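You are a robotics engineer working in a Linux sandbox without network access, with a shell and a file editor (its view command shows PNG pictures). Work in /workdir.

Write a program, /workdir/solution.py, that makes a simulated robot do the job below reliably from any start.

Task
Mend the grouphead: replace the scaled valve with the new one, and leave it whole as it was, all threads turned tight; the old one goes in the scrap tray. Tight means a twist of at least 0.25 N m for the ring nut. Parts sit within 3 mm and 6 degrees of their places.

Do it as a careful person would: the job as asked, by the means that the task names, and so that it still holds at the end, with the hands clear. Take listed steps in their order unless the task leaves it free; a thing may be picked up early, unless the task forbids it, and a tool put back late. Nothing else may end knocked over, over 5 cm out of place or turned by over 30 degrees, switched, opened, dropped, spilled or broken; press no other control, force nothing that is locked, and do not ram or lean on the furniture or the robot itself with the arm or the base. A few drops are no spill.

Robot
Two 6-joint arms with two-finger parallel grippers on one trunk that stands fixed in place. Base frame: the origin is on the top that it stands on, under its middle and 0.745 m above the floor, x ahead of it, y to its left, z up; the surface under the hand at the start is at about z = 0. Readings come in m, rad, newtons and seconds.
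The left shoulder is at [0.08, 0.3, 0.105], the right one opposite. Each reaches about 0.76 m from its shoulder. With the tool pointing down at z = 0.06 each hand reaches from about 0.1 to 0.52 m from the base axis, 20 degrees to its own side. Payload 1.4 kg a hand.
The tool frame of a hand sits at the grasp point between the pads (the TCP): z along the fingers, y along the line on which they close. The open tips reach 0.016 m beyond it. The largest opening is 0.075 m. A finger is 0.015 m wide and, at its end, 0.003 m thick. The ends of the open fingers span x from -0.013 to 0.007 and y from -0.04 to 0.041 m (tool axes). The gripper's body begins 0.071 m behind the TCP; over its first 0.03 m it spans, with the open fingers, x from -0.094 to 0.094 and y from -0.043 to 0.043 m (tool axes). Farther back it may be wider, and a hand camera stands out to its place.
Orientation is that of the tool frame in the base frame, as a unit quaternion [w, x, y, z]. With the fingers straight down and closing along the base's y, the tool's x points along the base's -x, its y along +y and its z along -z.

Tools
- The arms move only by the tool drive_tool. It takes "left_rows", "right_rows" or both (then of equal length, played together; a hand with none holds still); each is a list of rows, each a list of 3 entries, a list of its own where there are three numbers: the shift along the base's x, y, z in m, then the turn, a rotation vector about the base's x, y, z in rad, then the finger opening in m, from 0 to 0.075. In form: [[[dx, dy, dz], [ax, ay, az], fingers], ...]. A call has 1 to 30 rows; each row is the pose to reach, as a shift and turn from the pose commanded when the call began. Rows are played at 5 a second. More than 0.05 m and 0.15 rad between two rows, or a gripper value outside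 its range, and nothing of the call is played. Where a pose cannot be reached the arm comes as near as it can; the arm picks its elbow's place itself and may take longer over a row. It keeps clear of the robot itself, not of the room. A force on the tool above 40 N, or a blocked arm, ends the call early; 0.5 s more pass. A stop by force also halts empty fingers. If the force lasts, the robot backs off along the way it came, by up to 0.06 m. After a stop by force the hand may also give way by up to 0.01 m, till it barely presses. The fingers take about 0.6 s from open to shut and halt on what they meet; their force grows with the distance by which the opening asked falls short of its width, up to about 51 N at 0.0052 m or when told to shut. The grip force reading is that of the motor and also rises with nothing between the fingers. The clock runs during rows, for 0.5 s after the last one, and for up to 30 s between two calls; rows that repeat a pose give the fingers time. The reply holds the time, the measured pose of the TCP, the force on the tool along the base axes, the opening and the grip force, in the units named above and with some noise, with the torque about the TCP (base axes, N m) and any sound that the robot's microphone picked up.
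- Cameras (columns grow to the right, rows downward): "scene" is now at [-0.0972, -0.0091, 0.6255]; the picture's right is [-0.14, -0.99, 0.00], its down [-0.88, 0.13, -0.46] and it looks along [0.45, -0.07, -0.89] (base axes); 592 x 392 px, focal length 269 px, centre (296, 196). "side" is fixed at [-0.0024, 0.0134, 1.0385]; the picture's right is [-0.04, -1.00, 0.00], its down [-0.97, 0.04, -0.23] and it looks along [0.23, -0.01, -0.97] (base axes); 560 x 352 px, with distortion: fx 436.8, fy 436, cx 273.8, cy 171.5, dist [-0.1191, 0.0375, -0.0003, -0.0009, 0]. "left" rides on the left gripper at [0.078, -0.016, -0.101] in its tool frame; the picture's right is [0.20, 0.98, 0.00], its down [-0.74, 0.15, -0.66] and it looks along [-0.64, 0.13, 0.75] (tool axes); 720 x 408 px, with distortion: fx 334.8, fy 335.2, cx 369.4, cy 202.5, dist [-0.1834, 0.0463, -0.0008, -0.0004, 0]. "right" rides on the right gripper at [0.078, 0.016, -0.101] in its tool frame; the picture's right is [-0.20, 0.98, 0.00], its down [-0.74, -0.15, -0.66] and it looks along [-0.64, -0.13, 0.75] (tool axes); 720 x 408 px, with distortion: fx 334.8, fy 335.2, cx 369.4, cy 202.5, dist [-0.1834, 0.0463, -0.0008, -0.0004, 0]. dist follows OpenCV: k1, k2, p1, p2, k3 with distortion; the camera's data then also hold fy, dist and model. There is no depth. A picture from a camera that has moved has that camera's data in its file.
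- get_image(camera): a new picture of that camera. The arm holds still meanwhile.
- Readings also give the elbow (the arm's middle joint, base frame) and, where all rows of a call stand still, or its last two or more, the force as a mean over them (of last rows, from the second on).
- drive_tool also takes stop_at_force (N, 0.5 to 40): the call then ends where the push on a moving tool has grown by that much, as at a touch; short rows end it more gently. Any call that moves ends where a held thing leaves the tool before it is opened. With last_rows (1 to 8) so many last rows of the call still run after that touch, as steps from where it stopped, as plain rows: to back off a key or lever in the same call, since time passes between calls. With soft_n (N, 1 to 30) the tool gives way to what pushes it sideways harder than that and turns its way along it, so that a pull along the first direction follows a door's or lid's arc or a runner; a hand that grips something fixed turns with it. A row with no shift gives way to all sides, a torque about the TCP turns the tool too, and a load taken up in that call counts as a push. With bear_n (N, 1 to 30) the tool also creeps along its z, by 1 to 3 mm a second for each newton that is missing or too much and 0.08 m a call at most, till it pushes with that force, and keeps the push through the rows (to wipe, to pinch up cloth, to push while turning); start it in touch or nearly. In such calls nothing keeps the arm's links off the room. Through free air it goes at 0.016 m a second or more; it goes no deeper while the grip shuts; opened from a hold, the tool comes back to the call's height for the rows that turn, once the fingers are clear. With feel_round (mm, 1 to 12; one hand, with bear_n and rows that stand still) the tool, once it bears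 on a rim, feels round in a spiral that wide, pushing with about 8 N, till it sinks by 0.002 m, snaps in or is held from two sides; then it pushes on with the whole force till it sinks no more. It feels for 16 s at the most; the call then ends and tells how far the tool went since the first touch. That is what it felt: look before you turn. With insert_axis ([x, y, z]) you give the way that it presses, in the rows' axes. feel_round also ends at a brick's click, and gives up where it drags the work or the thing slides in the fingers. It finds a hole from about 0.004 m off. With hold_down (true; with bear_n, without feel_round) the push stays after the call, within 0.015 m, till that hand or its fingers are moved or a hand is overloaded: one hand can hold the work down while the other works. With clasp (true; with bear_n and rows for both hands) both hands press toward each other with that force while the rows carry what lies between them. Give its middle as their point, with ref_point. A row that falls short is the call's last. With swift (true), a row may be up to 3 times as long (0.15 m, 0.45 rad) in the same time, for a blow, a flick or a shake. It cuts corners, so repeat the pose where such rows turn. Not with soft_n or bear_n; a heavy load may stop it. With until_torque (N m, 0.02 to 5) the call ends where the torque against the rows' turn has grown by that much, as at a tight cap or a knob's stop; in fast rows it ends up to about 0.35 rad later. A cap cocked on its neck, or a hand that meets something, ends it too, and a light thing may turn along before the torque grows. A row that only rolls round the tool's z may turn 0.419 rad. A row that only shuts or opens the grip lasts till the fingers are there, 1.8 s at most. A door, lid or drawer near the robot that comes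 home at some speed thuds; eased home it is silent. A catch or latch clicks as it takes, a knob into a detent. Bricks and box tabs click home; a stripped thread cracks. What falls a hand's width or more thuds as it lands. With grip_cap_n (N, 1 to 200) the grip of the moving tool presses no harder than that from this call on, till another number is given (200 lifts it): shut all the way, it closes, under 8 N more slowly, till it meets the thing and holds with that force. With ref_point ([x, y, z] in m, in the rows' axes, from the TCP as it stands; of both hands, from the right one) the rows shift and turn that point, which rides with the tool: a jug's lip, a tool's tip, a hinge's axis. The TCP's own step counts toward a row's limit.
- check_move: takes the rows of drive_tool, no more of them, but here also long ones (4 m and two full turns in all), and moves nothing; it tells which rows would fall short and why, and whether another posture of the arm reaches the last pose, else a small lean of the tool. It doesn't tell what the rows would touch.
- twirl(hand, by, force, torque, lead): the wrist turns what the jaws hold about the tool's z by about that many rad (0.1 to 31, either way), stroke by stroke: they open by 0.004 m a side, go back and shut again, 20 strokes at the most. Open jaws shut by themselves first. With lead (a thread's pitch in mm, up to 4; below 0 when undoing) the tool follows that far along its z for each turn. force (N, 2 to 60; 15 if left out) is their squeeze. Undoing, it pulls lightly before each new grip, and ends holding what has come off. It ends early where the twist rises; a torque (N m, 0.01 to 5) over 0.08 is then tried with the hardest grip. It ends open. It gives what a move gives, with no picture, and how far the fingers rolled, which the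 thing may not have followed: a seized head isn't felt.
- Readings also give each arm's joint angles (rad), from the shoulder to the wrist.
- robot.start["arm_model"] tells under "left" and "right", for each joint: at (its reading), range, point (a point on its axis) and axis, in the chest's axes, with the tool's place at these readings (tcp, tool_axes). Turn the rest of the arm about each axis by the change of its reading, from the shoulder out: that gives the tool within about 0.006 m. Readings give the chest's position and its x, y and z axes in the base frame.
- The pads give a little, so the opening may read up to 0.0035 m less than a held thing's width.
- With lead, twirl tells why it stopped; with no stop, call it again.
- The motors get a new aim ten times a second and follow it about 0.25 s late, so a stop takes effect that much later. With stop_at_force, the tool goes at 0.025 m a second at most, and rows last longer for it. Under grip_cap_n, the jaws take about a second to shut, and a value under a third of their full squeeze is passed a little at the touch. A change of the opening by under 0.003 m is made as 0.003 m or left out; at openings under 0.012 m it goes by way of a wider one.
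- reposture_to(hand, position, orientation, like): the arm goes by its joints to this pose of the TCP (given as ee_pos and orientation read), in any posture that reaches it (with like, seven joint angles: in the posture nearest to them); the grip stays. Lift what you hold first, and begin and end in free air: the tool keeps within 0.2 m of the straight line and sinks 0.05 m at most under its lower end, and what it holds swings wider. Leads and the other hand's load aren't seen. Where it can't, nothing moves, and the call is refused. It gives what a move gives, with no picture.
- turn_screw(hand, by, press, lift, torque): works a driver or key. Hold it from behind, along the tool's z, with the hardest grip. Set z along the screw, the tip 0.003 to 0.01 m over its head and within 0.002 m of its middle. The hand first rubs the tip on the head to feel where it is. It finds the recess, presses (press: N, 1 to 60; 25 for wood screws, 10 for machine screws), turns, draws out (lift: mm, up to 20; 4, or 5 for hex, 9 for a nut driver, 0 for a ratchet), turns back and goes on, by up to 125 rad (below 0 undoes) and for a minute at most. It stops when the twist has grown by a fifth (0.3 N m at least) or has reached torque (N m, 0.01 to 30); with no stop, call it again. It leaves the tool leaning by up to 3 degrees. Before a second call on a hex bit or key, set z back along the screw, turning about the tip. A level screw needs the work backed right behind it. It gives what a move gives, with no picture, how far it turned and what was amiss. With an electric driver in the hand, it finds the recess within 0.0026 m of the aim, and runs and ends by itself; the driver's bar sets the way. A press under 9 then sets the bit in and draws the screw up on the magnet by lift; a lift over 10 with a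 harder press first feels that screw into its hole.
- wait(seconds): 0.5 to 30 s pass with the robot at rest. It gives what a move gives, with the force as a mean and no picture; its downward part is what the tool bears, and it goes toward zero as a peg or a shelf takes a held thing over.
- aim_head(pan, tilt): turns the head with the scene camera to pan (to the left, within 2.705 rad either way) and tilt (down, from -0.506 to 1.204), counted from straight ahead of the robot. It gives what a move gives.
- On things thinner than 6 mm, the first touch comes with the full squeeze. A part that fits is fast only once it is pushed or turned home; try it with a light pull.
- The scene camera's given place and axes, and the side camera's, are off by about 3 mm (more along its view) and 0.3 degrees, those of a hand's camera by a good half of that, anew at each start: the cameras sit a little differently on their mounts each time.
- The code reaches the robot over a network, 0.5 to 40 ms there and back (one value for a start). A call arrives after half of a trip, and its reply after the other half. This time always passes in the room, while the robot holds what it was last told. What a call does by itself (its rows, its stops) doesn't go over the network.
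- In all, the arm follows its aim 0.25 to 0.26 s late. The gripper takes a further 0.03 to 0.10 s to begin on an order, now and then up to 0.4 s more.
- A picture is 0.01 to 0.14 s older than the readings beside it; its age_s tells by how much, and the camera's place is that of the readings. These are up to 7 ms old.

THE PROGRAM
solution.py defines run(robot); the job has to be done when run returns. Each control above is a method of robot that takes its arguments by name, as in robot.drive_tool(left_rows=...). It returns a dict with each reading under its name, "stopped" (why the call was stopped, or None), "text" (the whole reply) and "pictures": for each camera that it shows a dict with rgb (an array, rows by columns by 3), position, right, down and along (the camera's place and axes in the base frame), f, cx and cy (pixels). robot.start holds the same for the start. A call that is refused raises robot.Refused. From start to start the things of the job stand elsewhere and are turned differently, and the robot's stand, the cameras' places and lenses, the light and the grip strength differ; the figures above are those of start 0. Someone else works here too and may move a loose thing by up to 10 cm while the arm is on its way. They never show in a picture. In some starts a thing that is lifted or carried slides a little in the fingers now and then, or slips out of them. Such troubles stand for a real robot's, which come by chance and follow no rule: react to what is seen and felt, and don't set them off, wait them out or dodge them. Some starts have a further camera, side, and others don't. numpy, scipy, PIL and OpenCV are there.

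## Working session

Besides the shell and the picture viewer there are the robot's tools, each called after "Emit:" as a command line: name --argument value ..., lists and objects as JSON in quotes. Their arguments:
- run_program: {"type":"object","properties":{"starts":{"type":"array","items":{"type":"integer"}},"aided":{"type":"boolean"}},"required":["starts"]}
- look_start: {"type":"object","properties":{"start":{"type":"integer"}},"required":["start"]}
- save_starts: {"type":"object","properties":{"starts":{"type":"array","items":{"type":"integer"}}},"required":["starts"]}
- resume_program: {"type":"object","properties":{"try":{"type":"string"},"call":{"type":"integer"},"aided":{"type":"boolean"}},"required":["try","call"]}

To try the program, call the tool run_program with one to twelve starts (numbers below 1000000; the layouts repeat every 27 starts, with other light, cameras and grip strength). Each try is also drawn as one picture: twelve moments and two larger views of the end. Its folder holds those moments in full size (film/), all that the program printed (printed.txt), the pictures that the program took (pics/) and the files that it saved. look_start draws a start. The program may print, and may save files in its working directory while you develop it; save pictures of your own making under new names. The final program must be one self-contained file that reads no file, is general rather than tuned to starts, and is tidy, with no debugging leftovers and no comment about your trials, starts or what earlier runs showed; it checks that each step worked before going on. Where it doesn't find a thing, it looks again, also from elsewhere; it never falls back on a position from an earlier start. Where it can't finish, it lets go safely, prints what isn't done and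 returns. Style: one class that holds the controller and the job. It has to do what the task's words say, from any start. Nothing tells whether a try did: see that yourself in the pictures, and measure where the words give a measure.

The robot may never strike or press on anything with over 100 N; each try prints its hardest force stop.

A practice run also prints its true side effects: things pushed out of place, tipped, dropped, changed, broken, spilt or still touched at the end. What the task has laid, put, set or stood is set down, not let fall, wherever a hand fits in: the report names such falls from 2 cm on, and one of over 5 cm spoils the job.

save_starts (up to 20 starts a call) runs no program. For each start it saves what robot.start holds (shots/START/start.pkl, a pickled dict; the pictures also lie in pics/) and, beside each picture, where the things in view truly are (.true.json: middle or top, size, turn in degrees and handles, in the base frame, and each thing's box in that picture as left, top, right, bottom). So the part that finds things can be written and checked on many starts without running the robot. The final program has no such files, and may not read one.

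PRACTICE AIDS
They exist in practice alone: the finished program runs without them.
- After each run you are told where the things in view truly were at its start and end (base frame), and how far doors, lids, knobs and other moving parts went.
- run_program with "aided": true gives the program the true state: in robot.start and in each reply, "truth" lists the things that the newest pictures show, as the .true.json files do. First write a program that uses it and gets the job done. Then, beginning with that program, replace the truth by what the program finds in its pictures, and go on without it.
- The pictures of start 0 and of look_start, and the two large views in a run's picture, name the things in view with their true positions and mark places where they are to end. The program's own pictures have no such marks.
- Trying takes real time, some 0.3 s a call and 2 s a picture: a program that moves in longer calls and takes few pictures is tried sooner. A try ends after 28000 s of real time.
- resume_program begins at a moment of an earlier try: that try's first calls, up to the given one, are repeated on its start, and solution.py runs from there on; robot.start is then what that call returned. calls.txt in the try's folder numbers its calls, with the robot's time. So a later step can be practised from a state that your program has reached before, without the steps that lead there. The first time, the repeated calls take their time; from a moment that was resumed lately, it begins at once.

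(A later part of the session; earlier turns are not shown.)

```bash
cd /workdir; ls; wc -l src/*.py *.py; cat src/a_head.py
```

```text
__pycache__
build.py
crop.py
dev.py
dev2.py
dry.py
ed.py
grid.py
harness.py
kin.py
lib.py
mont.py
old
pics
runs
shots
solution.py
src
start0
t.py
tmp
trk.py
vis.py
   70 src/a_head.py
  140 src/b_geometry.py
  219 src/c_vision.py
  304 src/d_core.py
  169 src/e_look.py
  147 src/g_handle.py
  106 src/h_job.py
    2 build.py
   15 crop.py
   65 dev.py
   23 dev2.py
   33 dry.py
   10 ed.py
   18 grid.py
   64 harness.py
   30 kin.py
   16 lib.py
   13 mont.py
   11 solution.py
    9 t.py
  153 trk.py
   35 vis.py
 1652 total
"""Replace the scaled valve of a grouphead with the new one.

The ring nut, the cover and the spring come off and are stood on the board, the old valve is laid
in the scrap tray, the new one goes in, and the rest goes back in reverse order. The hand cameras
track the edges of the board and the grouphead, which tells where the soft arms truly are.
Lengths are in metres and angles in radians.
"""
from itertools import product
from types import SimpleNamespace as Record

import cv2
import numpy as np
from scipy.spatial.transform import Rotation

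X, Y, Z = np.eye(3)
HANDS = ('left', 'right')
JOINTS = [0, 1, 3, 4, 5, 6]
DARK, LIGHT, ANY, BRASS, RED = range(5)  # how a thing stands out from what lies behind it

# The shapes of the things. Board and grouphead have their origin under the valve's axis.
BOARD_TOP = 0.012
BOARD = (-0.140, -0.250, 0.0), (0.110, 0.250, BOARD_TOP)
SOCKETS, SOCKET_TOP = ((0.0452, -0.1352), (0.0452, -0.1953)), 0.0275
PEG = (0.050, 0.120)
PLATE = (-0.1101, -0.060, BOARD_TOP), (0.065, 0.060, 0.0267)
UPRIGHT = (0.0503, -0.045, 0.020), (0.0625, 0.045, 0.0832)
MOUTH_TOP = 0.097
MOUTH = [(0.085, MOUTH_TOP, 0.018, BRASS)]
TRAY, TRAY_FLOOR = ((-0.045, -0.055, 0.0), (0.045, 0.055, 0.022)), 0.004
LEAFLET_LEAN = 0.48  # the leaflet has its origin in the middle of its front foot
LEAFLET = (0.0, -0.210, 0.0), (0.004, 0.210, 0.297)
LEAFLET_PANEL = (0.0, -0.194, 0.024), (0.0, -0.057, 0.118)
PITCH = 0.002
BENCH = -0.47, 0.62  # the arms stay between these values of y

# The parts: sections (bottom, top, radius, look) along the axis, the height of the foot when
# fitted, the height and width at which the fingers take it, and their squeeze in newtons.
NUT = dict(name='ring nut', seat=0.087, hold=0.020, width=0.047, squeeze=40, lean=0.5,
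           sections=[(0.0, 0.019, 0.0236, BRASS)])
COVER = dict(name='valve cover', seat=0.085, hold=0.035, width=0.0254, squeeze=30, lean=0.8,
             sections=[(0.0, 0.012, 0.0125, BRASS), (0.012, 0.015, 0.0175, ANY), (0.015, 0.046, 0.0127, ANY)])
SPRING = dict(name='valve spring', seat=0.079, hold=0.037, width=0.0164, squeeze=15, lean=0.8,
              sections=[(0.0, 0.038, 0.0082, ANY)])
NEW_VALVE = dict(name='new valve', seat=0.060, hold=0.056, width=0.008, squeeze=30, lean=1.1,
                 sections=[(0.0, 0.012, 0.003, BRASS), (0.014, 0.019, 0.011, BRASS), (0.019, 0.062, 0.004, BRASS)])
OLD_VALVE = dict(NEW_VALVE, name='scaled valve', sections=[s[:3] + (ANY,) for s in NEW_VALVE['sections']])

# The hand in the tool frame; a finger's y counts from its inner face.
OPEN = 0.075
DOWNWARD = np.diag([-1.0, 1.0, -1.0, 1.0])
FINGER_EDGES = [((0.0072, 0.0070, -0.0136), (0.0072, 0.0023, 0.0124), Y),
                ((0.0059, 0.0, 0.0144), (-0.0044, 0.0, 0.0144), Z),
                ((-0.0044, 0.0, 0.0144), (-0.0171, 0.0, 0.0001), -X),
                ((-0.0171, 0.0, 0.0001), (-0.0266, 0.0, -0.0139), -X)]
FINGER_HULL = np.array([(0.007, 0, 0.0145), (0.0075, 0.0025, 0.013), (-0.0045, 0, 0.0145), (-0.017, 0, 0),
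                        (0.0075, 0.007, -0.014), (-0.027, 0, -0.014), (0.0075, 0.026, -0.050), (0.0075, 0.026, -0.072),
                        (0.0075, 0, -0.072), (-0.045, 0.003, -0.045), (-0.045, 0.003, -0.072)])
FINGER_BALLS = np.array([(0.005, 0.001, 0.013, 0.002), (-0.003, 0.001, 0.013, 0.002), (0.004, 0.002, 0.003, 0.004),
                         (-0.011, 0.002, 0.003, 0.004), (0.002, 0.003, -0.012, 0.006), (-0.020, 0.003, -0.012, 0.007),
                         (-0.002, 0.008, -0.030, 0.012), (-0.030, 0.006, -0.032, 0.012), (-0.004, 0.014, -0.055, 0.018),
                         (-0.045, 0.012, -0.056, 0.018)])
HAND_BALLS = np.array([(x, y, -0.085, 0.024) for x in (-0.075, -0.040, -0.005) for y in (-0.045, 0, 0.045)]
                      + [(0.085, 0, -0.110, 0.036), (0.040, 0, -0.130, 0.022),
                         (-0.044, 0, -0.125, 0.045), (-0.044, 0, -0.166, 0.045)])

# The belief: for each arm the steady joint errors, the shift of its foot, the joint errors that
# depend on the posture and the error of its camera's mount; then how the grouphead has shifted.
STEADY, FOOT, PASSING, MOUNT = slice(0, 6), slice(6, 9), slice(9, 15), slice(15, 21)
ARM_SPREAD = np.r_[[0.03] * 6, 0.007, 0.007, 0.003, [0.004] * 6, 0.0012, 0.0012, 0.0022, [0.002] * 3]
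HEAD = slice(42, 45)
```

```bash
cd /workdir; cat src/b_geometry.py src/c_vision.py
```

```text
# ---------------------------------------------------------------- geometry
# Poses are 4 x 4 matrices; these functions also take stacks of them.

def spin(vector):
    vector = np.asarray(vector, float)
    return Rotation.from_rotvec(vector.reshape(-1, 3)).as_matrix().reshape(vector.shape + (3,))


def pose(position=(0, 0, 0), rotation=np.eye(3)):
    position, rotation = np.asarray(position, float), np.asarray(rotation, float)
    result = np.zeros(np.broadcast_shapes(position.shape[:-1], rotation.shape[:-2]) + (4, 4))
    result[..., :3, :3], result[..., :3, 3], result[..., 3, 3] = rotation, position, 1
    return result


def turn(axis, angle):
    return pose(rotation=spin(np.multiply.outer(angle, axis)))


def rise(height):
    return pose(np.multiply.outer(height, Z))


def flat(place):
    """The pose for (x, y, yaw) on the table."""
    place = np.asarray(place, float)
    return pose(place * [1, 1, 0], spin(place * Z))


def inverse(frame):
    return np.linalg.inv(frame)


def carry(frame, points):
    return points @ np.swapaxes(frame[..., :3, :3], -1, -2) + frame[..., None, :3, 3]


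def length(vector):
    return np.linalg.norm(vector, axis=-1)


def unit(vector):
    return vector / (length(vector)[..., None] + 1e-12)


def turn_between(first, second):
    return Rotation.from_matrix(second[..., :3, :3] @ np.swapaxes(first[..., :3, :3], -1, -2)).as_rotvec()


def aligned(direction, onto):
    """The shortest rotation that takes one direction onto another."""
    axis = np.cross(direction, onto)
    angle = np.arctan2(length(axis), direction @ onto)
    return spin((unit(axis) if length(axis) > 1e-9 else X) * angle)


def blend(first, second, shares):
    """Poses on the straight way from one pose to another."""
    shares = np.asarray(shares, float)[:, None]
    return pose(first[:3, 3] + shares * (second[:3, 3] - first[:3, 3]),
                spin(shares * turn_between(first, second)) @ first[:3, :3])


def box(frame, low, high):
    low, high = np.array(low), np.array(high)
    return inverse(frame @ pose((low + high) / 2)), (high - low) / 2


def cylinder(frame, x, y, bottom, top, radius):
    return inverse(frame @ pose([x, y, (bottom + top) / 2])), np.array([radius, (top - bottom) / 2])


def distance(solids, points):
    """Signed distance of each point from the nearest of the boxes and cylinders."""
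    shape, points = points.shape[:-1], points.reshape(-1, 3).T.astype(np.float32)
    nearest = np.full(points.shape[1], 1.0, np.float32)
    for into, half in solids:
        into = into.astype(np.float32)
        local = np.abs(into[:3, :3] @ points + into[:3, 3:])
        if len(half) == 2:
            local = np.stack([np.hypot(local[0], local[1]), local[2]])
        local -= half[:, None].astype(np.float32)
        nearest = np.minimum(nearest, np.sqrt((np.maximum(local, 0) ** 2).sum(0)) + np.minimum(local.max(0), 0))
    return nearest.reshape(shape)


def in_sight(solids, points, eye, skip=0.004, slack=0.0):
    """Which points the eye sees past the solids."""
    steps = skip + 0.2 * np.linspace(0, 1, 40) ** 2
    way = eye - points
    along = np.minimum(steps, length(way)[:, None])[..., None] * unit(way)[:, None]
    return distance(solids, points[:, None] + along).min(1) > slack


# -------------------------------------------------------------- kinematics

def read_chain(start, hand):
    """Link offsets, joint axes and limits of an arm with all its joints at zero."""
    model = start['arm_model'][hand]
    at, points, axes, limits = (np.array(model[key], float)[JOINTS] for key in ('at', 'point', 'axis', 'range'))
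    frame = pose(start['chest position'], np.transpose(start['chest axes']))
    for i, (point, axis) in enumerate(zip(points.copy(), axes.copy())):
        points[i], axes[i] = carry(frame, point[None])[0], np.round(frame[:3, :3] @ axis)
        frame = frame @ pose(point) @ turn(unit(axis), -at[i]) @ pose(-point)
    tool = frame @ pose(model['tcp'], np.transpose(model['tool_axes']))
    points[4:, 0], points[:, 1] = points[5, 0], points[0, 1]
    return Record(offsets=np.diff(points, axis=0, prepend=0), axes=axes, limits=limits,
                  tool=pose(tool[:3, 3] - points[5], np.round(tool[:3, :3])))


def link_frames(chain, joints):
    """The frames after each of the six joints, then that of the tool."""
    frames = [np.eye(4)]
    for i in range(6):
        frames.append(frames[-1] @ pose(chain.offsets[i], spin(joints[..., i, None] * chain.axes[i])))
    return frames[1:] + [frames[-1] @ chain.tool]


def solve_joints(chain, tool):
    """Closed-form inverse kinematics; a pose beyond the arm's length gives joints outside their limits."""
    wrist = tool @ inverse(chain.tool)
    reach = wrist[..., :3, 3] - chain.offsets[0]
    heading = np.arctan2(reach[..., 1], reach[..., 0])
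    rest = spin(-heading[..., None] * Z) @ wrist[..., :3, :3]
    side = chain.axes[4, 0]
    pitch = np.arctan2(side * rest[..., 0, 1], side * rest[..., 2, 1]) % (2 * np.pi)
    shoulder, upper, fore, neck = (offset[2] + 1j * offset[0] for offset in chain.offsets[1:5])
    span = reach[..., 2] + 1j * length(reach[..., :2]) - shoulder - neck * np.exp(1j * pitch)
    cosine = (abs(span) ** 2 - abs(upper) ** 2 - abs(fore) ** 2) / (2 * abs(upper * fore))
    elbow = np.where(cosine < 0.98, np.arccos(np.clip(cosine, -1, 1)) - np.angle(fore / upper), -1)
    lift = np.angle(span / (upper + fore * np.exp(1j * elbow)))
    return np.stack([heading * chain.axes[0, 2], lift, elbow, pitch - lift - elbow,
                     np.arccos(np.clip(rest[..., 1, 1], -1, 1)),
                     np.arctan2(side * rest[..., 1, 0], -side * rest[..., 1, 2])], -1)


def joint_room(chain, joints):
    return np.minimum(joints - chain.limits[:, 0], chain.limits[:, 1] - joints).min(-1)


# ------------------------------------------------------------------ vision
# An edge point is a row: position, direction along the edge, outward direction, kind.

def read_view(picture):
    """A picture with its lens, its given pose and the channels in which edges are sought."""
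    rgb = picture['rgb'].astype(np.float32)
    red, green, blue = np.moveaxis(rgb + 12, 2, 0)
    grey = np.log((red + green + blue) / 3)
    axes = Rotation.from_matrix(np.transpose([picture['right'], picture['down'], picture['along']])).as_matrix()
    return Record(rgb=rgb, frame=pose(picture['position'], axes), blind=np.zeros(grey.shape, np.uint8),
                  focal=np.array([picture['f'], picture.get('fy', picture['f'])]),
                  centre=np.array([picture['cx'], picture['cy']]), lens=np.array(picture.get('dist', np.zeros(5))),
                  channels={DARK: grey, LIGHT: -grey, ANY: grey,
                            BRASS: np.log(blue / green), RED: np.log(green / red)})


def distort(view, xy):
    k1, k2, p1, p2, k3 = view.lens
    x, y = xy[..., 0], xy[..., 1]
    r2 = np.minimum(x * x + y * y, 4)
    gain = 1 + r2 * (k1 + r2 * (k2 + r2 * k3))
    return np.stack([x * gain + 2 * p1 * x * y + p2 * (r2 + 2 * x * x),
                     y * gain + 2 * p2 * x * y + p1 * (r2 + 2 * y * y)], -1)


def pixels(view, points):
    """Pixels of points given in the camera's frame."""
    return distort(view, points[..., :2] / np.maximum(points[..., 2:], 1e-3)) * view.focal + view.centre


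def project(view, points):
    return pixels(view, carry(inverse(view.frame), points))


def on_level(view, pixel, height):
    """Where the rays through pixels meet a level plane."""
    seen = (np.asarray(pixel, float) - view.centre) / view.focal
    xy = seen.copy()
    for _ in range(30):
        xy += seen - distort(view, xy)
    ray = np.concatenate([xy, np.ones_like(xy[..., :1])], -1) @ view.frame[:3, :3].T
    return view.frame[:3, 3] + ray * (height - view.frame[2, 3]) / np.minimum(ray[..., 2:], -1e-3)


def sample(image, pixel, outside=0.0):
    where = pixel.astype(np.float32).reshape(-1, pixel.shape[-2], 2)
    values = cv2.remap(image, where, None, cv2.INTER_LINEAR, borderMode=cv2.BORDER_CONSTANT, borderValue=outside)
    return values.reshape(pixel.shape[:-1] + image.shape[2:])


def unseen(view, pixel):
    return sample(view.blind, pixel, 1) > 0


def paint(view, image, corners):
    """Fill the convex hull of points, given in the camera's frame, into an image."""
    shares = np.linspace(0, 1, 5)[:, None, None, None]
    points = (corners[:, None] * shares + corners[None] * (1 - shares)).reshape(-1, 3)
    points = points[points[:, 2] > 0.3 * length(points)]
    if len(points) > 2:
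        cv2.fillConvexPoly(image, cv2.convexHull(np.round(pixels(view, points)).astype(np.int32)), 1)


def line(first, last, outward, kind, step):
    first, last = np.array(first, float), np.array(last, float)
    count = max(1, round(length(last - first) / step))
    points = first + (np.arange(count)[:, None] + 0.5) / count * (last - first)
    return np.hstack([points, np.tile(np.r_[unit(last - first), outward, kind], (count, 1))])


def circle(centre, radius, kind, step):
    count = max(8, round(2 * np.pi * radius / step))
    outward = spin(np.outer(np.arange(count) * 2 * np.pi / count, Z))[:, :, 0]
    return np.hstack([centre + radius * outward, np.cross(Z, outward), outward, np.full((count, 1), kind)])


def block_outline(low, high, rounding, eye, kind, step):
    """The silhouette of a block with rounded edges."""
    corners, axes, edges = (np.array(low) + rounding, np.array(high) - rounding), np.eye(3), []
    for k, side_i, side_j in product(range(3), (0, 1), (0, 1)):
        i, j = (k + 1) % 3, (k + 2) % 3
        first = corners[0].copy()
        first[i], first[j] = corners[side_i][i], corners[side_j][j]
        last = first + axes[k] * (corners[1] - corners[0])
        out_i, out_j = axes[i] * (2 * side_i - 1), axes[j] * (2 * side_j - 1)
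        bearing = (eye - first) @ (out_i + 1j * out_j)
        for angle in np.angle(bearing) + np.array([-1, 1]) * np.arccos(min(1, rounding / abs(bearing))):
            if np.cos(angle) > 0 and np.sin(angle) > 0:
                outward = out_i * np.cos(angle) + out_j * np.sin(angle)
                edges.append(line(first + rounding * outward, last + rounding * outward, outward, kind, step))
    return np.vstack(edges + [np.zeros((0, 10))])


def lathe_solids(frame, sections):
    return [cylinder(frame, 0, 0, bottom, top, radius) for bottom, top, radius, _ in sections]


def lathe_outline(sections, eye, step):
    """The silhouette of a turned part, given as (bottom, top, radius, kind) sections along z."""
    edges, away = [], length(eye[:2])
    for bottom, top, radius, kind in sections:
        if away > 1.1 * radius:
            for angle in np.arctan2(eye[1], eye[0]) + np.array([-1, 1]) * np.arccos(radius / away):
                outward = np.array([np.cos(angle), np.sin(angle), 0])
                edges.append(line(radius * outward + bottom * Z, radius * outward + top * Z, outward, kind, step))
        for height, sign in ((bottom, -1), (top, 1)):
            rim = circle(height * Z, radius, kind, step)
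            sight = eye - rim[:, :3]
            contour = ((sight * rim[:, 6:9]).sum(1) > 0) != (sign * sight[:, 2] > 0)
            rim[:, 6:9] = unit(rim[:, 6:9] + sign * Z)
            edges.append(rim[contour])
    edges = np.vstack(edges)
    solids = lathe_solids(np.eye(4), sections)
    free = distance(solids, edges[:, :3] + 0.0006 * edges[:, 6:9]) > 0.0003
    return edges[free & in_sight(solids, edges[:, :3], eye, 0.001, -0.0002)]


def edge_response(view, pixel, normal, kinds, reach):
    """How well each place along each edge point's normal looks like that edge, in half pixels."""
    offsets = np.arange(-reach - 1, reach + 1.01, 0.5)
    across = pixel[:, None] + offsets[:, None] * normal[:, None]
    along = (normal[:, ::-1] * [1, -1])[:, None]
    response = np.zeros((len(pixel), len(offsets) - 4), np.float32)
    for kind in np.unique(kinds):
        rows = kinds == kind
        profile = sum(sample(view.channels[kind], across[rows] + k * along[rows], np.nan) for k in (-1, 0, 1)) / 3
        step = np.nan_to_num(profile[:, 4:] + profile[:, 3:-1] - profile[:, 1:-3] - profile[:, :-4]) / 2
        response[rows] = np.abs(step) if kind == ANY else step
    return offsets[2:-2], response * ~unseen(view, across[:, 2:-2])


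def nearest_peaks(offsets, response, spread):
    """Offset and strength of the best response near the middle of each row."""
    left, middle, right = response[:, :-2], response[:, 1:-1], response[:, 2:]
    merit = middle * ((middle >= left) & (middle > right)) * np.exp(-0.5 * (offsets[1:-1] / spread) ** 2)
    best = np.arange(len(response)), merit.argmax(1)
    left, middle, right = left[best], middle[best], right[best]
    between = np.clip(0.5 * (left - right) / np.minimum(left - 2 * middle + right, -1e-9), -1, 1)
    return offsets[1:-1][best[1]] + 0.5 * between, middle * (merit[best] > 0)


def linearise(view, bodies, state, basis):
    """Pixels, normals and kinds of the visible edge points, and their shift along each basis column."""
    states = state + 1e-3 * np.vstack([0 * state, basis.T])
    points, edges, owner = [], [], []
    for index, (place, outline) in enumerate(bodies):
        frames = place(states)
        own = outline(inverse(frames[0])[:3, 3])
        own = own[carry(frames[0], own[:, :3])[:, 2] > 0.02]
        ahead, beside = (carry(frames[0], own[:, :3] + 1e-4 * own[:, k:k + 3]) for k in (3, 6))
        points.append(np.concatenate([carry(frames, own[:, :3]), [ahead, beside]]))
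        edges.append(own)
        owner += [index] * len(own)
    pixel, kinds = pixels(view, np.concatenate(points, 1)), np.vstack(edges)[:, 9]
    if not len(kinds):
        return None
    normal = unit(pixel[-2] - pixel[0])[:, ::-1] * [1, -1]
    normal *= np.where(((pixel[-1] - pixel[0]) * normal).sum(1) < 0, -1, 1)[:, None]
    shift = ((pixel[1:-2] - pixel[0]) * normal).sum(2).T / 1e-3
    seen = ~unseen(view, pixel[0]) & (np.abs(pixel[0] - view.centre) < view.centre + 20).all(1)
    if seen.sum() < 6:
        return None
    return Record(pixel=pixel[0][seen], normal=normal[seen], kinds=kinds[seen], shift=shift[seen],
                  owner=np.array(owner)[seen])


def search_edges(view, edges, offset, scale):
    """Sample steps from the prior, shrunk by scale, and home in on the one that covers most edges."""
    reach = int(np.clip(3 * scale * np.percentile(length(edges.shift), 80), 5, 70))
    blur = max(1.0, reach / 12)
    offsets, response = edge_response(view, edges.pixel, edges.normal, edges.kinds, reach)
    response = cv2.dilate(np.clip(response, 0, 0.3), np.ones((1, int(2 * blur) | 1)))
    response = cv2.GaussianBlur(response, (0, 1), 2 * blur)
    axes = np.linalg.svd(edges.shift, full_matrices=False)[2][:10]
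    shift, random = edges.shift @ axes.T, np.random.default_rng(0)
    middle, spread = np.zeros(len(axes)), scale ** 2 * np.eye(len(axes))
    for _ in range(6):
        steps = random.multivariate_normal(middle, spread, 1200)
        columns = np.clip(np.round(2 * (steps @ shift.T + reach)).astype(int), 0, len(offsets) - 1)
        merit = response[np.arange(len(response)), columns].mean(1) - 0.0015 * length(offset + steps @ axes) ** 2
        best = steps[np.argsort(-merit)[:30]]
        middle, spread = best.mean(0), 1.5 * np.cov(best.T) + 1e-4 * scale ** 2 * np.eye(len(axes))
    return best[0] @ axes


def fit_edges(view, bodies, mean, cov, noise=0.7):
    """Refine a Gaussian belief so that the bodies' outlines lie on edges in the picture.

    Each body is a pair of functions: its poses in the camera's frame for a stack of states, and
    its edge points for an eye position. The result also tells how many points found their edge.
    """
    values, vectors = np.linalg.eigh(cov)
    basis = (vectors * np.sqrt(np.maximum(values, 0)))[:, values > 1e-14]
    offset, nothing = np.zeros(basis.shape[1]), np.zeros(len(bodies))
    failed = Record(mean=mean, cov=cov, found=nothing, share=nothing, strength=nothing, surprise=0.0)
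    for scale in (1.0, 0.4, 0.15):
        edges = linearise(view, bodies, mean + basis @ offset, basis)
        if edges is None:
            return failed
        if scale * np.percentile(length(edges.shift), 80) < 1.2:
            break
        offset += search_edges(view, edges, offset, scale)
    for reach, width in ((5, 2.0), (4, 1.4), (3, 1.0), (3, 0.9)):
        edges = linearise(view, bodies, mean + basis @ offset, basis)
        if edges is None:
            return failed
        miss, strength = nearest_peaks(*edge_response(view, edges.pixel, edges.normal, edges.kinds, reach), reach / 1.5)
        trust, step = np.clip((strength - 0.02) / 0.1, 0, 1), 0 * offset
        for _ in range(5):
            weight = trust / (1 + ((miss - edges.shift @ step) / width) ** 2) ** 2 / noise ** 2
            information = (edges.shift.T * weight) @ edges.shift + np.eye(len(offset))
            step = np.linalg.solve(information, (edges.shift.T * weight) @ miss - offset)
        offset += step
    hit = (np.abs(miss - edges.shift @ step) < 1.2) & (strength > 0.05)
    count, found, total = (np.bincount(edges.owner, w, len(bodies)) for w in (None, hit, hit * np.minimum(strength, 0.4)))
    return Record(mean=mean + basis @ offset, cov=basis @ np.linalg.inv(information) @ basis.T, found=found,
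                  share=found / np.maximum(count, 1), strength=total / np.maximum(count, 1), surprise=length(offset))
```

```bash
cd /workdir; cat src/d_core.py
```

```text
# --------------------------------------------------------- controller and job

class Mender:
    """Controls the two arms and mends the grouphead. A step that fails raises RuntimeError."""

    def __init__(self, robot):
        self.robot, self.reading = robot, robot.start
        self.mean = np.zeros(HEAD.stop)
        self.cov = np.diag(np.r_[ARM_SPREAD, ARM_SPREAD, 0.002, 0.002, 0.01] ** 2)
        self.arms = [self.make_arm(hand, index) for index, hand in enumerate(HANDS)]
        self.board = self.tray = self.leaflet = None
        self.parts = [Record(**spec, frame=None, fitted=spec is not NEW_VALVE, loosened=0.0)
                      for spec in (NUT, COVER, SPRING, OLD_VALVE, NEW_VALVE)]
        self.nut, self.cover, self.spring, self.old_valve, self.new_valve = self.parts

    def make_arm(self, hand, index):
        size = len(ARM_SPREAD)
        arm = Record(name=hand, chain=read_chain(self.robot.start, hand), own=slice(index * size, (index + 1) * size),
                     opening=OPEN, held=None, in_hand=None, resting=False, aim_known=False,
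                     lag=np.outer([-1, 1], [0.003, 0.011, 0.009, 0.009, 0.007, 0.006]))
        arm.joints = self.read_joints(arm)
        arm.aim = arm.joints.copy()
        camera = read_view(self.robot.start['pictures'][hand]).frame
        arm.mount = inverse(link_frames(arm.chain, arm.joints)[-1]) @ camera
        return arm

    # ---- where things are believed to be

    def read_joints(self, arm):
        """The joint readings, sharpened with the finer reading of the tool's position."""
        joints = np.array(self.reading[arm.name + '_joint angles'])[JOINTS]
        tips = link_frames(arm.chain, joints + 1e-4 * np.eye(7, 6, -1))[-1][:, :3, 3]
        slope = (tips[1:] - tips[0]).T / 1e-4
        miss = self.reading[arm.name + '_ee_pos'] - tips[0]
        return joints + slope.T @ np.linalg.solve(slope @ slope.T + 0.02 * np.eye(3), miss)

    def true_frames(self, arm, joints, state=None):
        own = (self.mean if state is None else state)[..., arm.own]
        foot = pose(own[..., FOOT])
        return [foot @ frame for frame in link_frames(arm.chain, joints + own[..., STEADY] + own[..., PASSING])]

    def tool(self, arm):
        return self.true_frames(arm, arm.joints)[-1]

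    def mount(self, arm, state):
        error = state[..., arm.own][..., MOUNT]
        return arm.mount @ pose(error[..., :3], spin(error[..., 3:]))

    def camera(self, arm, state):
        return self.true_frames(arm, arm.joints, state)[-1] @ self.mount(arm, state)

    def joints_for(self, arm, tool):
        """The joint readings at which the tool truly has this pose."""
        own = self.mean[arm.own]
        return solve_joints(arm.chain, pose(-own[FOOT]) @ tool) - own[STEADY] - own[PASSING]

    def grouphead(self, state=None):
        return self.board @ flat((self.mean if state is None else state)[..., HEAD])

    def seat(self, part):
        return self.grouphead() @ rise(part.seat + part.loosened)

    def fixtures(self):
        """The grouphead and what is fixed to the board, as solids."""
        head = self.grouphead()
        return [box(head, *PLATE), box(head, *UPRIGHT), box(head, (-0.03, -0.02, 0.02), (0.05, 0.02, 0.072)),
                box(head, (-0.01, -0.043, 0.04), (0.01, 0, 0.06)), box(head, (0.04, -0.038, 0.025), (0.05, 0.038, 0.078)),
                cylinder(head, -0.06, 0, 0.02, 0.07, 0.044), cylinder(head, 0, 0, 0.02, 0.085, 0.023),
                cylinder(head, 0, 0, *MOUTH[0][:3]), cylinder(self.board, *PEG, 0, 0.024, 0.004),
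                *(cylinder(self.board, x, y, 0, SOCKET_TOP, 0.01) for x, y in SOCKETS)]

    def loose_things(self, but=None):
        solids = []
        if self.tray is not None:
            (x0, y0, _), (x1, y1, top) = TRAY
            solids += [box(self.tray, *corners) for corners in (
                ((x0, y0, 0), (x1, y1, TRAY_FLOOR)), ((x0, y0, 0), (x0 + 0.005, y1, top)),
                ((x1 - 0.005, y0, 0), (x1, y1, top)), ((x0, y0, 0), (x1, y0 + 0.005, top)),
                ((x0, y1 - 0.005, 0), (x1, y1, top)))]
        for part in self.parts:
            frame = self.seat(part) if part.fitted else part.frame
            if frame is not None and part is not but:
                solids += lathe_solids(frame, part.sections)
        return solids

    def obstacles(self, but=None):
        """The table, the bounds of the bench, the head's post and all that stands there, as solids."""
        solids = [box(np.eye(4), (-2, -2, -1), (2, 2, 0)), box(np.eye(4), (-2, -2, 0), (2, BENCH[0], 2)),
                  box(np.eye(4), (-2, BENCH[1], 0), (2, 2, 2)), cylinder(np.eye(4), 0, 0, 0, 0.7, 0.05)]
        if self.board is not None:
            solids += [box(self.board, *BOARD)] + self.fixtures() + self.loose_things(but)
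        if self.leaflet is not None:
            solids.append(box(self.leaflet @ turn(Y, LEAFLET_LEAN), (-0.005, -0.215, 0), (0.03, 0.215, 0.3)))
        return solids

    def other(self, arm):
        return self.arms[arm is self.arms[0]]

    def arm_solids(self, arm):
        frames = self.true_frames(arm, arm.joints)
        solids = [box(frames[-1], (-0.10, -0.07, -0.22), (0.12, 0.07, 0.02))]
        for first, last in zip(frames[1:3], frames[2:4]):
            link = last[:3, 3] - first[:3, 3]
            solids.append(cylinder(pose(first[:3, 3], aligned(Z, link)), 0, 0, -0.05, length(link) + 0.05, 0.06))
        return solids

    def clearance(self, arm, joints, solids, opening=None):
        """The gap between the arm, with what it holds, and the solids, for a stack of postures."""
        frames = self.true_frames(arm, joints)
        finger = FINGER_BALLS + [0, (arm.opening if opening is None else opening) / 2, 0, 0]
        balls = [finger, finger * [1, -1, 1, 1], HAND_BALLS]
        if arm.held is not None and opening is None:
            for bottom, top, radius, _ in arm.held.sections:
                rims = np.vstack([circle(z * Z, radius, ANY, 1)[:, :3] for z in (bottom, top)])
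                balls.append(np.c_[carry(arm.in_hand, rims), np.zeros(len(rims))])
        balls = np.vstack(balls)
        shoulder, elbow, wrist = (frame[..., None, :3, 3] for frame in frames[1:4])
        hand = carry(frames[-1], balls[:, :3])
        forearm = elbow + np.linspace(0, 1, 5)[:, None] * (wrist - elbow)
        gap = (distance(solids, np.concatenate([hand, forearm], -2)) - np.r_[balls[:, 3], [0.055] * 5]).min(-1)
        for link in (elbow - shoulder, -shoulder * Z):
            along = np.clip(((hand - shoulder) * link).sum(-1) / length(link) ** 2, 0, 1)[..., None]
            gap = np.minimum(gap, (length(hand - shoulder - along * link) - balls[:, 3]).min(-1) - 0.045)
        return gap

    # ---- moving

    def take_reading(self, reply):
        """Note a reply. The errors that depend on the posture fade as an arm moves on."""
        self.reading = reply
        for arm in self.arms:
            joints = self.read_joints(arm)
            kept = np.exp(-length(joints - arm.joints))
            arm.joints, fade, fresh = joints, np.ones(len(self.mean)), np.zeros(len(self.mean))
            fade[arm.own][PASSING] = kept
            fresh[arm.own][PASSING] = (1 - kept ** 2) * ARM_SPREAD[PASSING] ** 2
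            self.mean, self.cov = self.mean * fade, self.cov * np.outer(fade, fade) + np.diag(fresh)

    def drive(self, arm, aims, step, **options):
        """Command the joint aims one after the other. False if the robot ended the move early."""
        way = [arm.aim]
        for aim in aims:
            frames = link_frames(arm.chain, np.linspace(way[-1], aim, 9))[-1]
            rate = max(length(np.diff(frames[:, :3, 3], axis=0)).max() / step,
                       length(turn_between(frames[:-1], frames[1:])).max() / 0.14)
            way += list(np.linspace(way[-1], aim, int(8 * rate) + 2)[1:])
        way = np.array(way[1:])
        while len(way):
            count = min(len(way), 22)
            frames = link_frames(arm.chain, np.vstack([arm.aim, way[:count]]))[-1]
            rows = [[(frame[:3, 3] - frames[0, :3, 3]).tolist(), turn_between(frames[0], frame).tolist(), arm.opening]
                    for frame in frames[1:]]
            reply = self.robot.drive_tool(**{arm.name + '_rows': rows + rows[-1:] * (count == len(way))}, **options)
            self.take_reading(reply)
            arm.aim, way = way[count - 1], way[count:]
            if reply['stopped'] or 'out of reach' in reply['text']:
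                arm.aim, arm.aim_known = arm.joints, False
                return False
        return True

    def renew_aim(self, arm):
        """After a move that ended early, command the pose that the arm has, so that its command is known."""
        if not arm.aim_known:
            name, aim = arm.name, arm.joints
            try:
                self.take_reading(self.robot.reposture_to(
                    hand=name, position=self.reading[name + '_ee_pos'], orientation=self.reading[name + '_orientation'],
                    like=self.reading[name + '_joint angles']))
                arm.aim, arm.aim_known = aim, True
            except self.robot.Refused:
                pass

    def follow(self, arm, way, step=0.035, free=True, **options):
        """Take the joints along a way, each commanded ahead by the lag that its friction causes.

        In free air, the lags that are left at the end are remembered for the next moves.
        """
        first, last, lag = arm.joints, arm.joints.copy(), arm.aim - arm.joints
        sense, aims = np.zeros(6), []
        for joints in way:
            moves = np.abs(joints - last) > 0.002
            sense[moves], last[moves] = np.sign(joints - last)[moves], joints[moves]
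            usual = np.where(sense > 0, arm.lag[1], arm.lag[0])
            stuck = free & (np.abs(last - first) < 0.008) & (sense * lag > sense * usual)
            lag = np.where(moves & ~stuck, usual, lag)
            aims.append(np.clip(last + lag, arm.chain.limits[:, 0] + 0.006, arm.chain.limits[:, 1] - 0.006))
        arm.resting = False
        whole = self.drive(arm, aims, step, **options)
        if whole and free:
            learning = np.array([sense < 0, sense > 0]) & (np.abs(arm.joints - first) > 0.003)
            arm.lag += 0.3 * learning * np.clip(arm.aim - arm.joints - arm.lag, -0.008, 0.008)
        return whole

    def glide(self, arm, tool, step=0.012, **options):
        """Move the tool in a straight line."""
        now = self.tool(arm)
        count = int(max(length(tool[:3, 3] - now[:3, 3]) / step, length(turn_between(now, tool)) / 0.1)) + 1
        way = self.joints_for(arm, blend(now, tool, np.arange(1, count + 1) / count))
        if joint_room(arm.chain, way).min() < -0.02:
            raise RuntimeError(f'the {arm.name} arm does not reach')
        return self.follow(arm, way, 0.02, **options)

    def error(self, arm, tools, goal):
        """Shift and turn from a goal, taken at the fingertips or at the foot of what they hold."""
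        point = np.r_[0.01 * Z if arm.held is None else arm.in_hand[:3, 3], 1]
        return np.concatenate([((tools - goal) @ point)[..., :3], turn_between(goal, tools)], -1)

    def miss(self, arm, tool):
        return self.error(arm, self.tool(arm), tool)[:3]

    def nudge(self, arm, tool, height_weight=1.0, **options):
        """Make a small move with as few joints as will do, since each lands a little off as it slips.

        Returns False, without moving, where no move promises to end nearer.
        """
        weights = np.array([1, 1, height_weight, 0.035, 0.035, 0.006])
        errors = weights * self.error(arm, self.true_frames(arm, arm.joints + 1e-4 * np.eye(7, 6, -1))[-1], tool)
        slope, choices = (errors[1:] - errors[0]).T / 1e-4, []
        for used in product((0, 1), repeat=6):
            step = np.linalg.lstsq(slope * used, -errors[0], rcond=None)[0]
            step[np.abs(step) < 0.0021] = 0
            scatter = 0.002 * length(slope * (step != 0))
            cost = length(errors[0] + slope @ step) ** 2 + length(scatter) ** 2
            if np.abs(step).max() < 0.25 and joint_room(arm.chain, arm.joints + step) > 0.005:
                choices.append((cost, step))
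        step = min(choices, key=lambda choice: choice[0], default=(0, np.zeros(6)))[1]
        return step.any() and self.follow(arm, [arm.joints + step], 0.02, **options)

    def settle(self, arm, tool, within=0.001):
        """Move the tool to a pose in free air and correct what the friction leaves."""
        if length(self.miss(arm, tool)) > 0.005 or length(turn_between(self.tool(arm), tool)) > 0.05:
            self.glide(arm, tool)
        for _ in range(6):
            if length(self.miss(arm, tool) * [1, 1, 0.6]) < within or not self.nudge(arm, tool, 0.6):
                return

    def squeeze(self, arm, opening, **options):
        """Set the fingers and return the opening that they reach."""
        arm.opening = opening
        self.drive(arm, [arm.aim], 1.0, **options)
        return self.reading[arm.name + '_opening']

    def route(self, arm, goal):
        """Postures that lead to the goal on straight, clear ways in joint space."""
        solids, random = self.obstacles() + self.arm_solids(self.other(arm)), np.random.default_rng(0)
        ends = np.array([arm.joints, goal])
        shares = np.linspace(0, 1, 25)[:, None]

        def clear(first, last, gaps):
            way = first + shares * (last - first)
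            tips = self.true_frames(arm, way)[-1][:, :3, 3]
            grown = [gap + 0.3 * np.maximum(length(tips - tip) - 0.03, 0) for gap, tip in zip(gaps, tips[[0, -1]])]
            return (self.clearance(arm, way, solids) > np.minimum(np.minimum(*grown) - 0.002, 0.022)).all()

        def cost(way):
            return length(np.diff(way, axis=0) * [1, 1, 1, 0.5, 0.3, 0.2]).sum()

        start_gap, goal_gap = self.clearance(arm, ends, solids)
        if clear(*ends, (start_gap, goal_gap)):
            return [goal]
        nodes = ends[0] + random.choice([0, 0.5, 1], (500, 1)) * (ends[1] - ends[0])
        nodes += random.normal(size=nodes.shape) * [0.2, 0.3, 0.3, 0.3, 0.1, 0.2] * random.uniform(0.3, 1.3, (500, 1))
        nodes = nodes[(joint_room(arm.chain, nodes) > 0.04) & (self.clearance(arm, nodes, solids) > 0.03)]
        after_start, before_goal = [], []
        for node in sorted(nodes, key=lambda node: cost([ends[0], node, goal])):
            out, home = clear(ends[0], node, (start_gap, 1)), clear(node, goal, (1, goal_gap))
            if out and home:
                return [node, goal]
            after_start += [node] * bool(out)
            before_goal += [node] * bool(home)
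        for first, second in sorted(product(after_start, before_goal), key=lambda two: cost([ends[0], *two, goal]))[:200]:
            if clear(first, second, (1, 1)):
                return [first, second, goal]
        raise RuntimeError(f'no clear way for the {arm.name} arm')

    def travel(self, arm, tool):
        """Bring the tool to a pose by a clear way."""
        self.renew_aim(arm)
        for node in self.route(arm, self.joints_for(arm, tool)):
            if not self.follow(arm, [node]):
                raise RuntimeError(f'the {arm.name} arm was stopped on its way: {self.reading["stopped"]}')

    def rest(self, arm):
        """Put an arm aside, clear of the work and of the head camera's view."""
        if not arm.resting:
            shoulder = arm.chain.offsets[0] * [1, 1, 0]
            headings = np.sign(shoulder[1]) * np.arange(0.7, -0.05, -0.1)
            tools = pose(shoulder) @ turn(Z, headings) @ pose([0.23, 0, 0.15]) @ DOWNWARD
            gaps = self.clearance(arm, self.joints_for(arm, tools), self.obstacles(), OPEN)
            self.travel(arm, tools[np.minimum(gaps, 0.04).argmax()])
            arm.resting = True

    def rate(self, arm, tools, opening, solids):
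        """The cost of each series of tool poses (the last stack axis); infinite where one is not feasible."""
        joints = self.joints_for(arm, tools)
        room = joint_room(arm.chain, joints).min(-1)
        feasible = (room > 0.04) & (np.ptp(joints, axis=-2).max(-1) < 1.0)
        gap = np.full(room.shape, -1.0)
        if feasible.any():
            gap[feasible] = self.clearance(arm, joints[feasible], solids, opening).min(-1)
        cost = 0.15 * joints[..., 0, 5] ** 2 + 0.5 * np.exp(-np.maximum(room, 0) / 0.06) + np.exp(-np.abs(gap) / 0.004)
        return np.where(gap > 0.0005, cost, np.inf)
```

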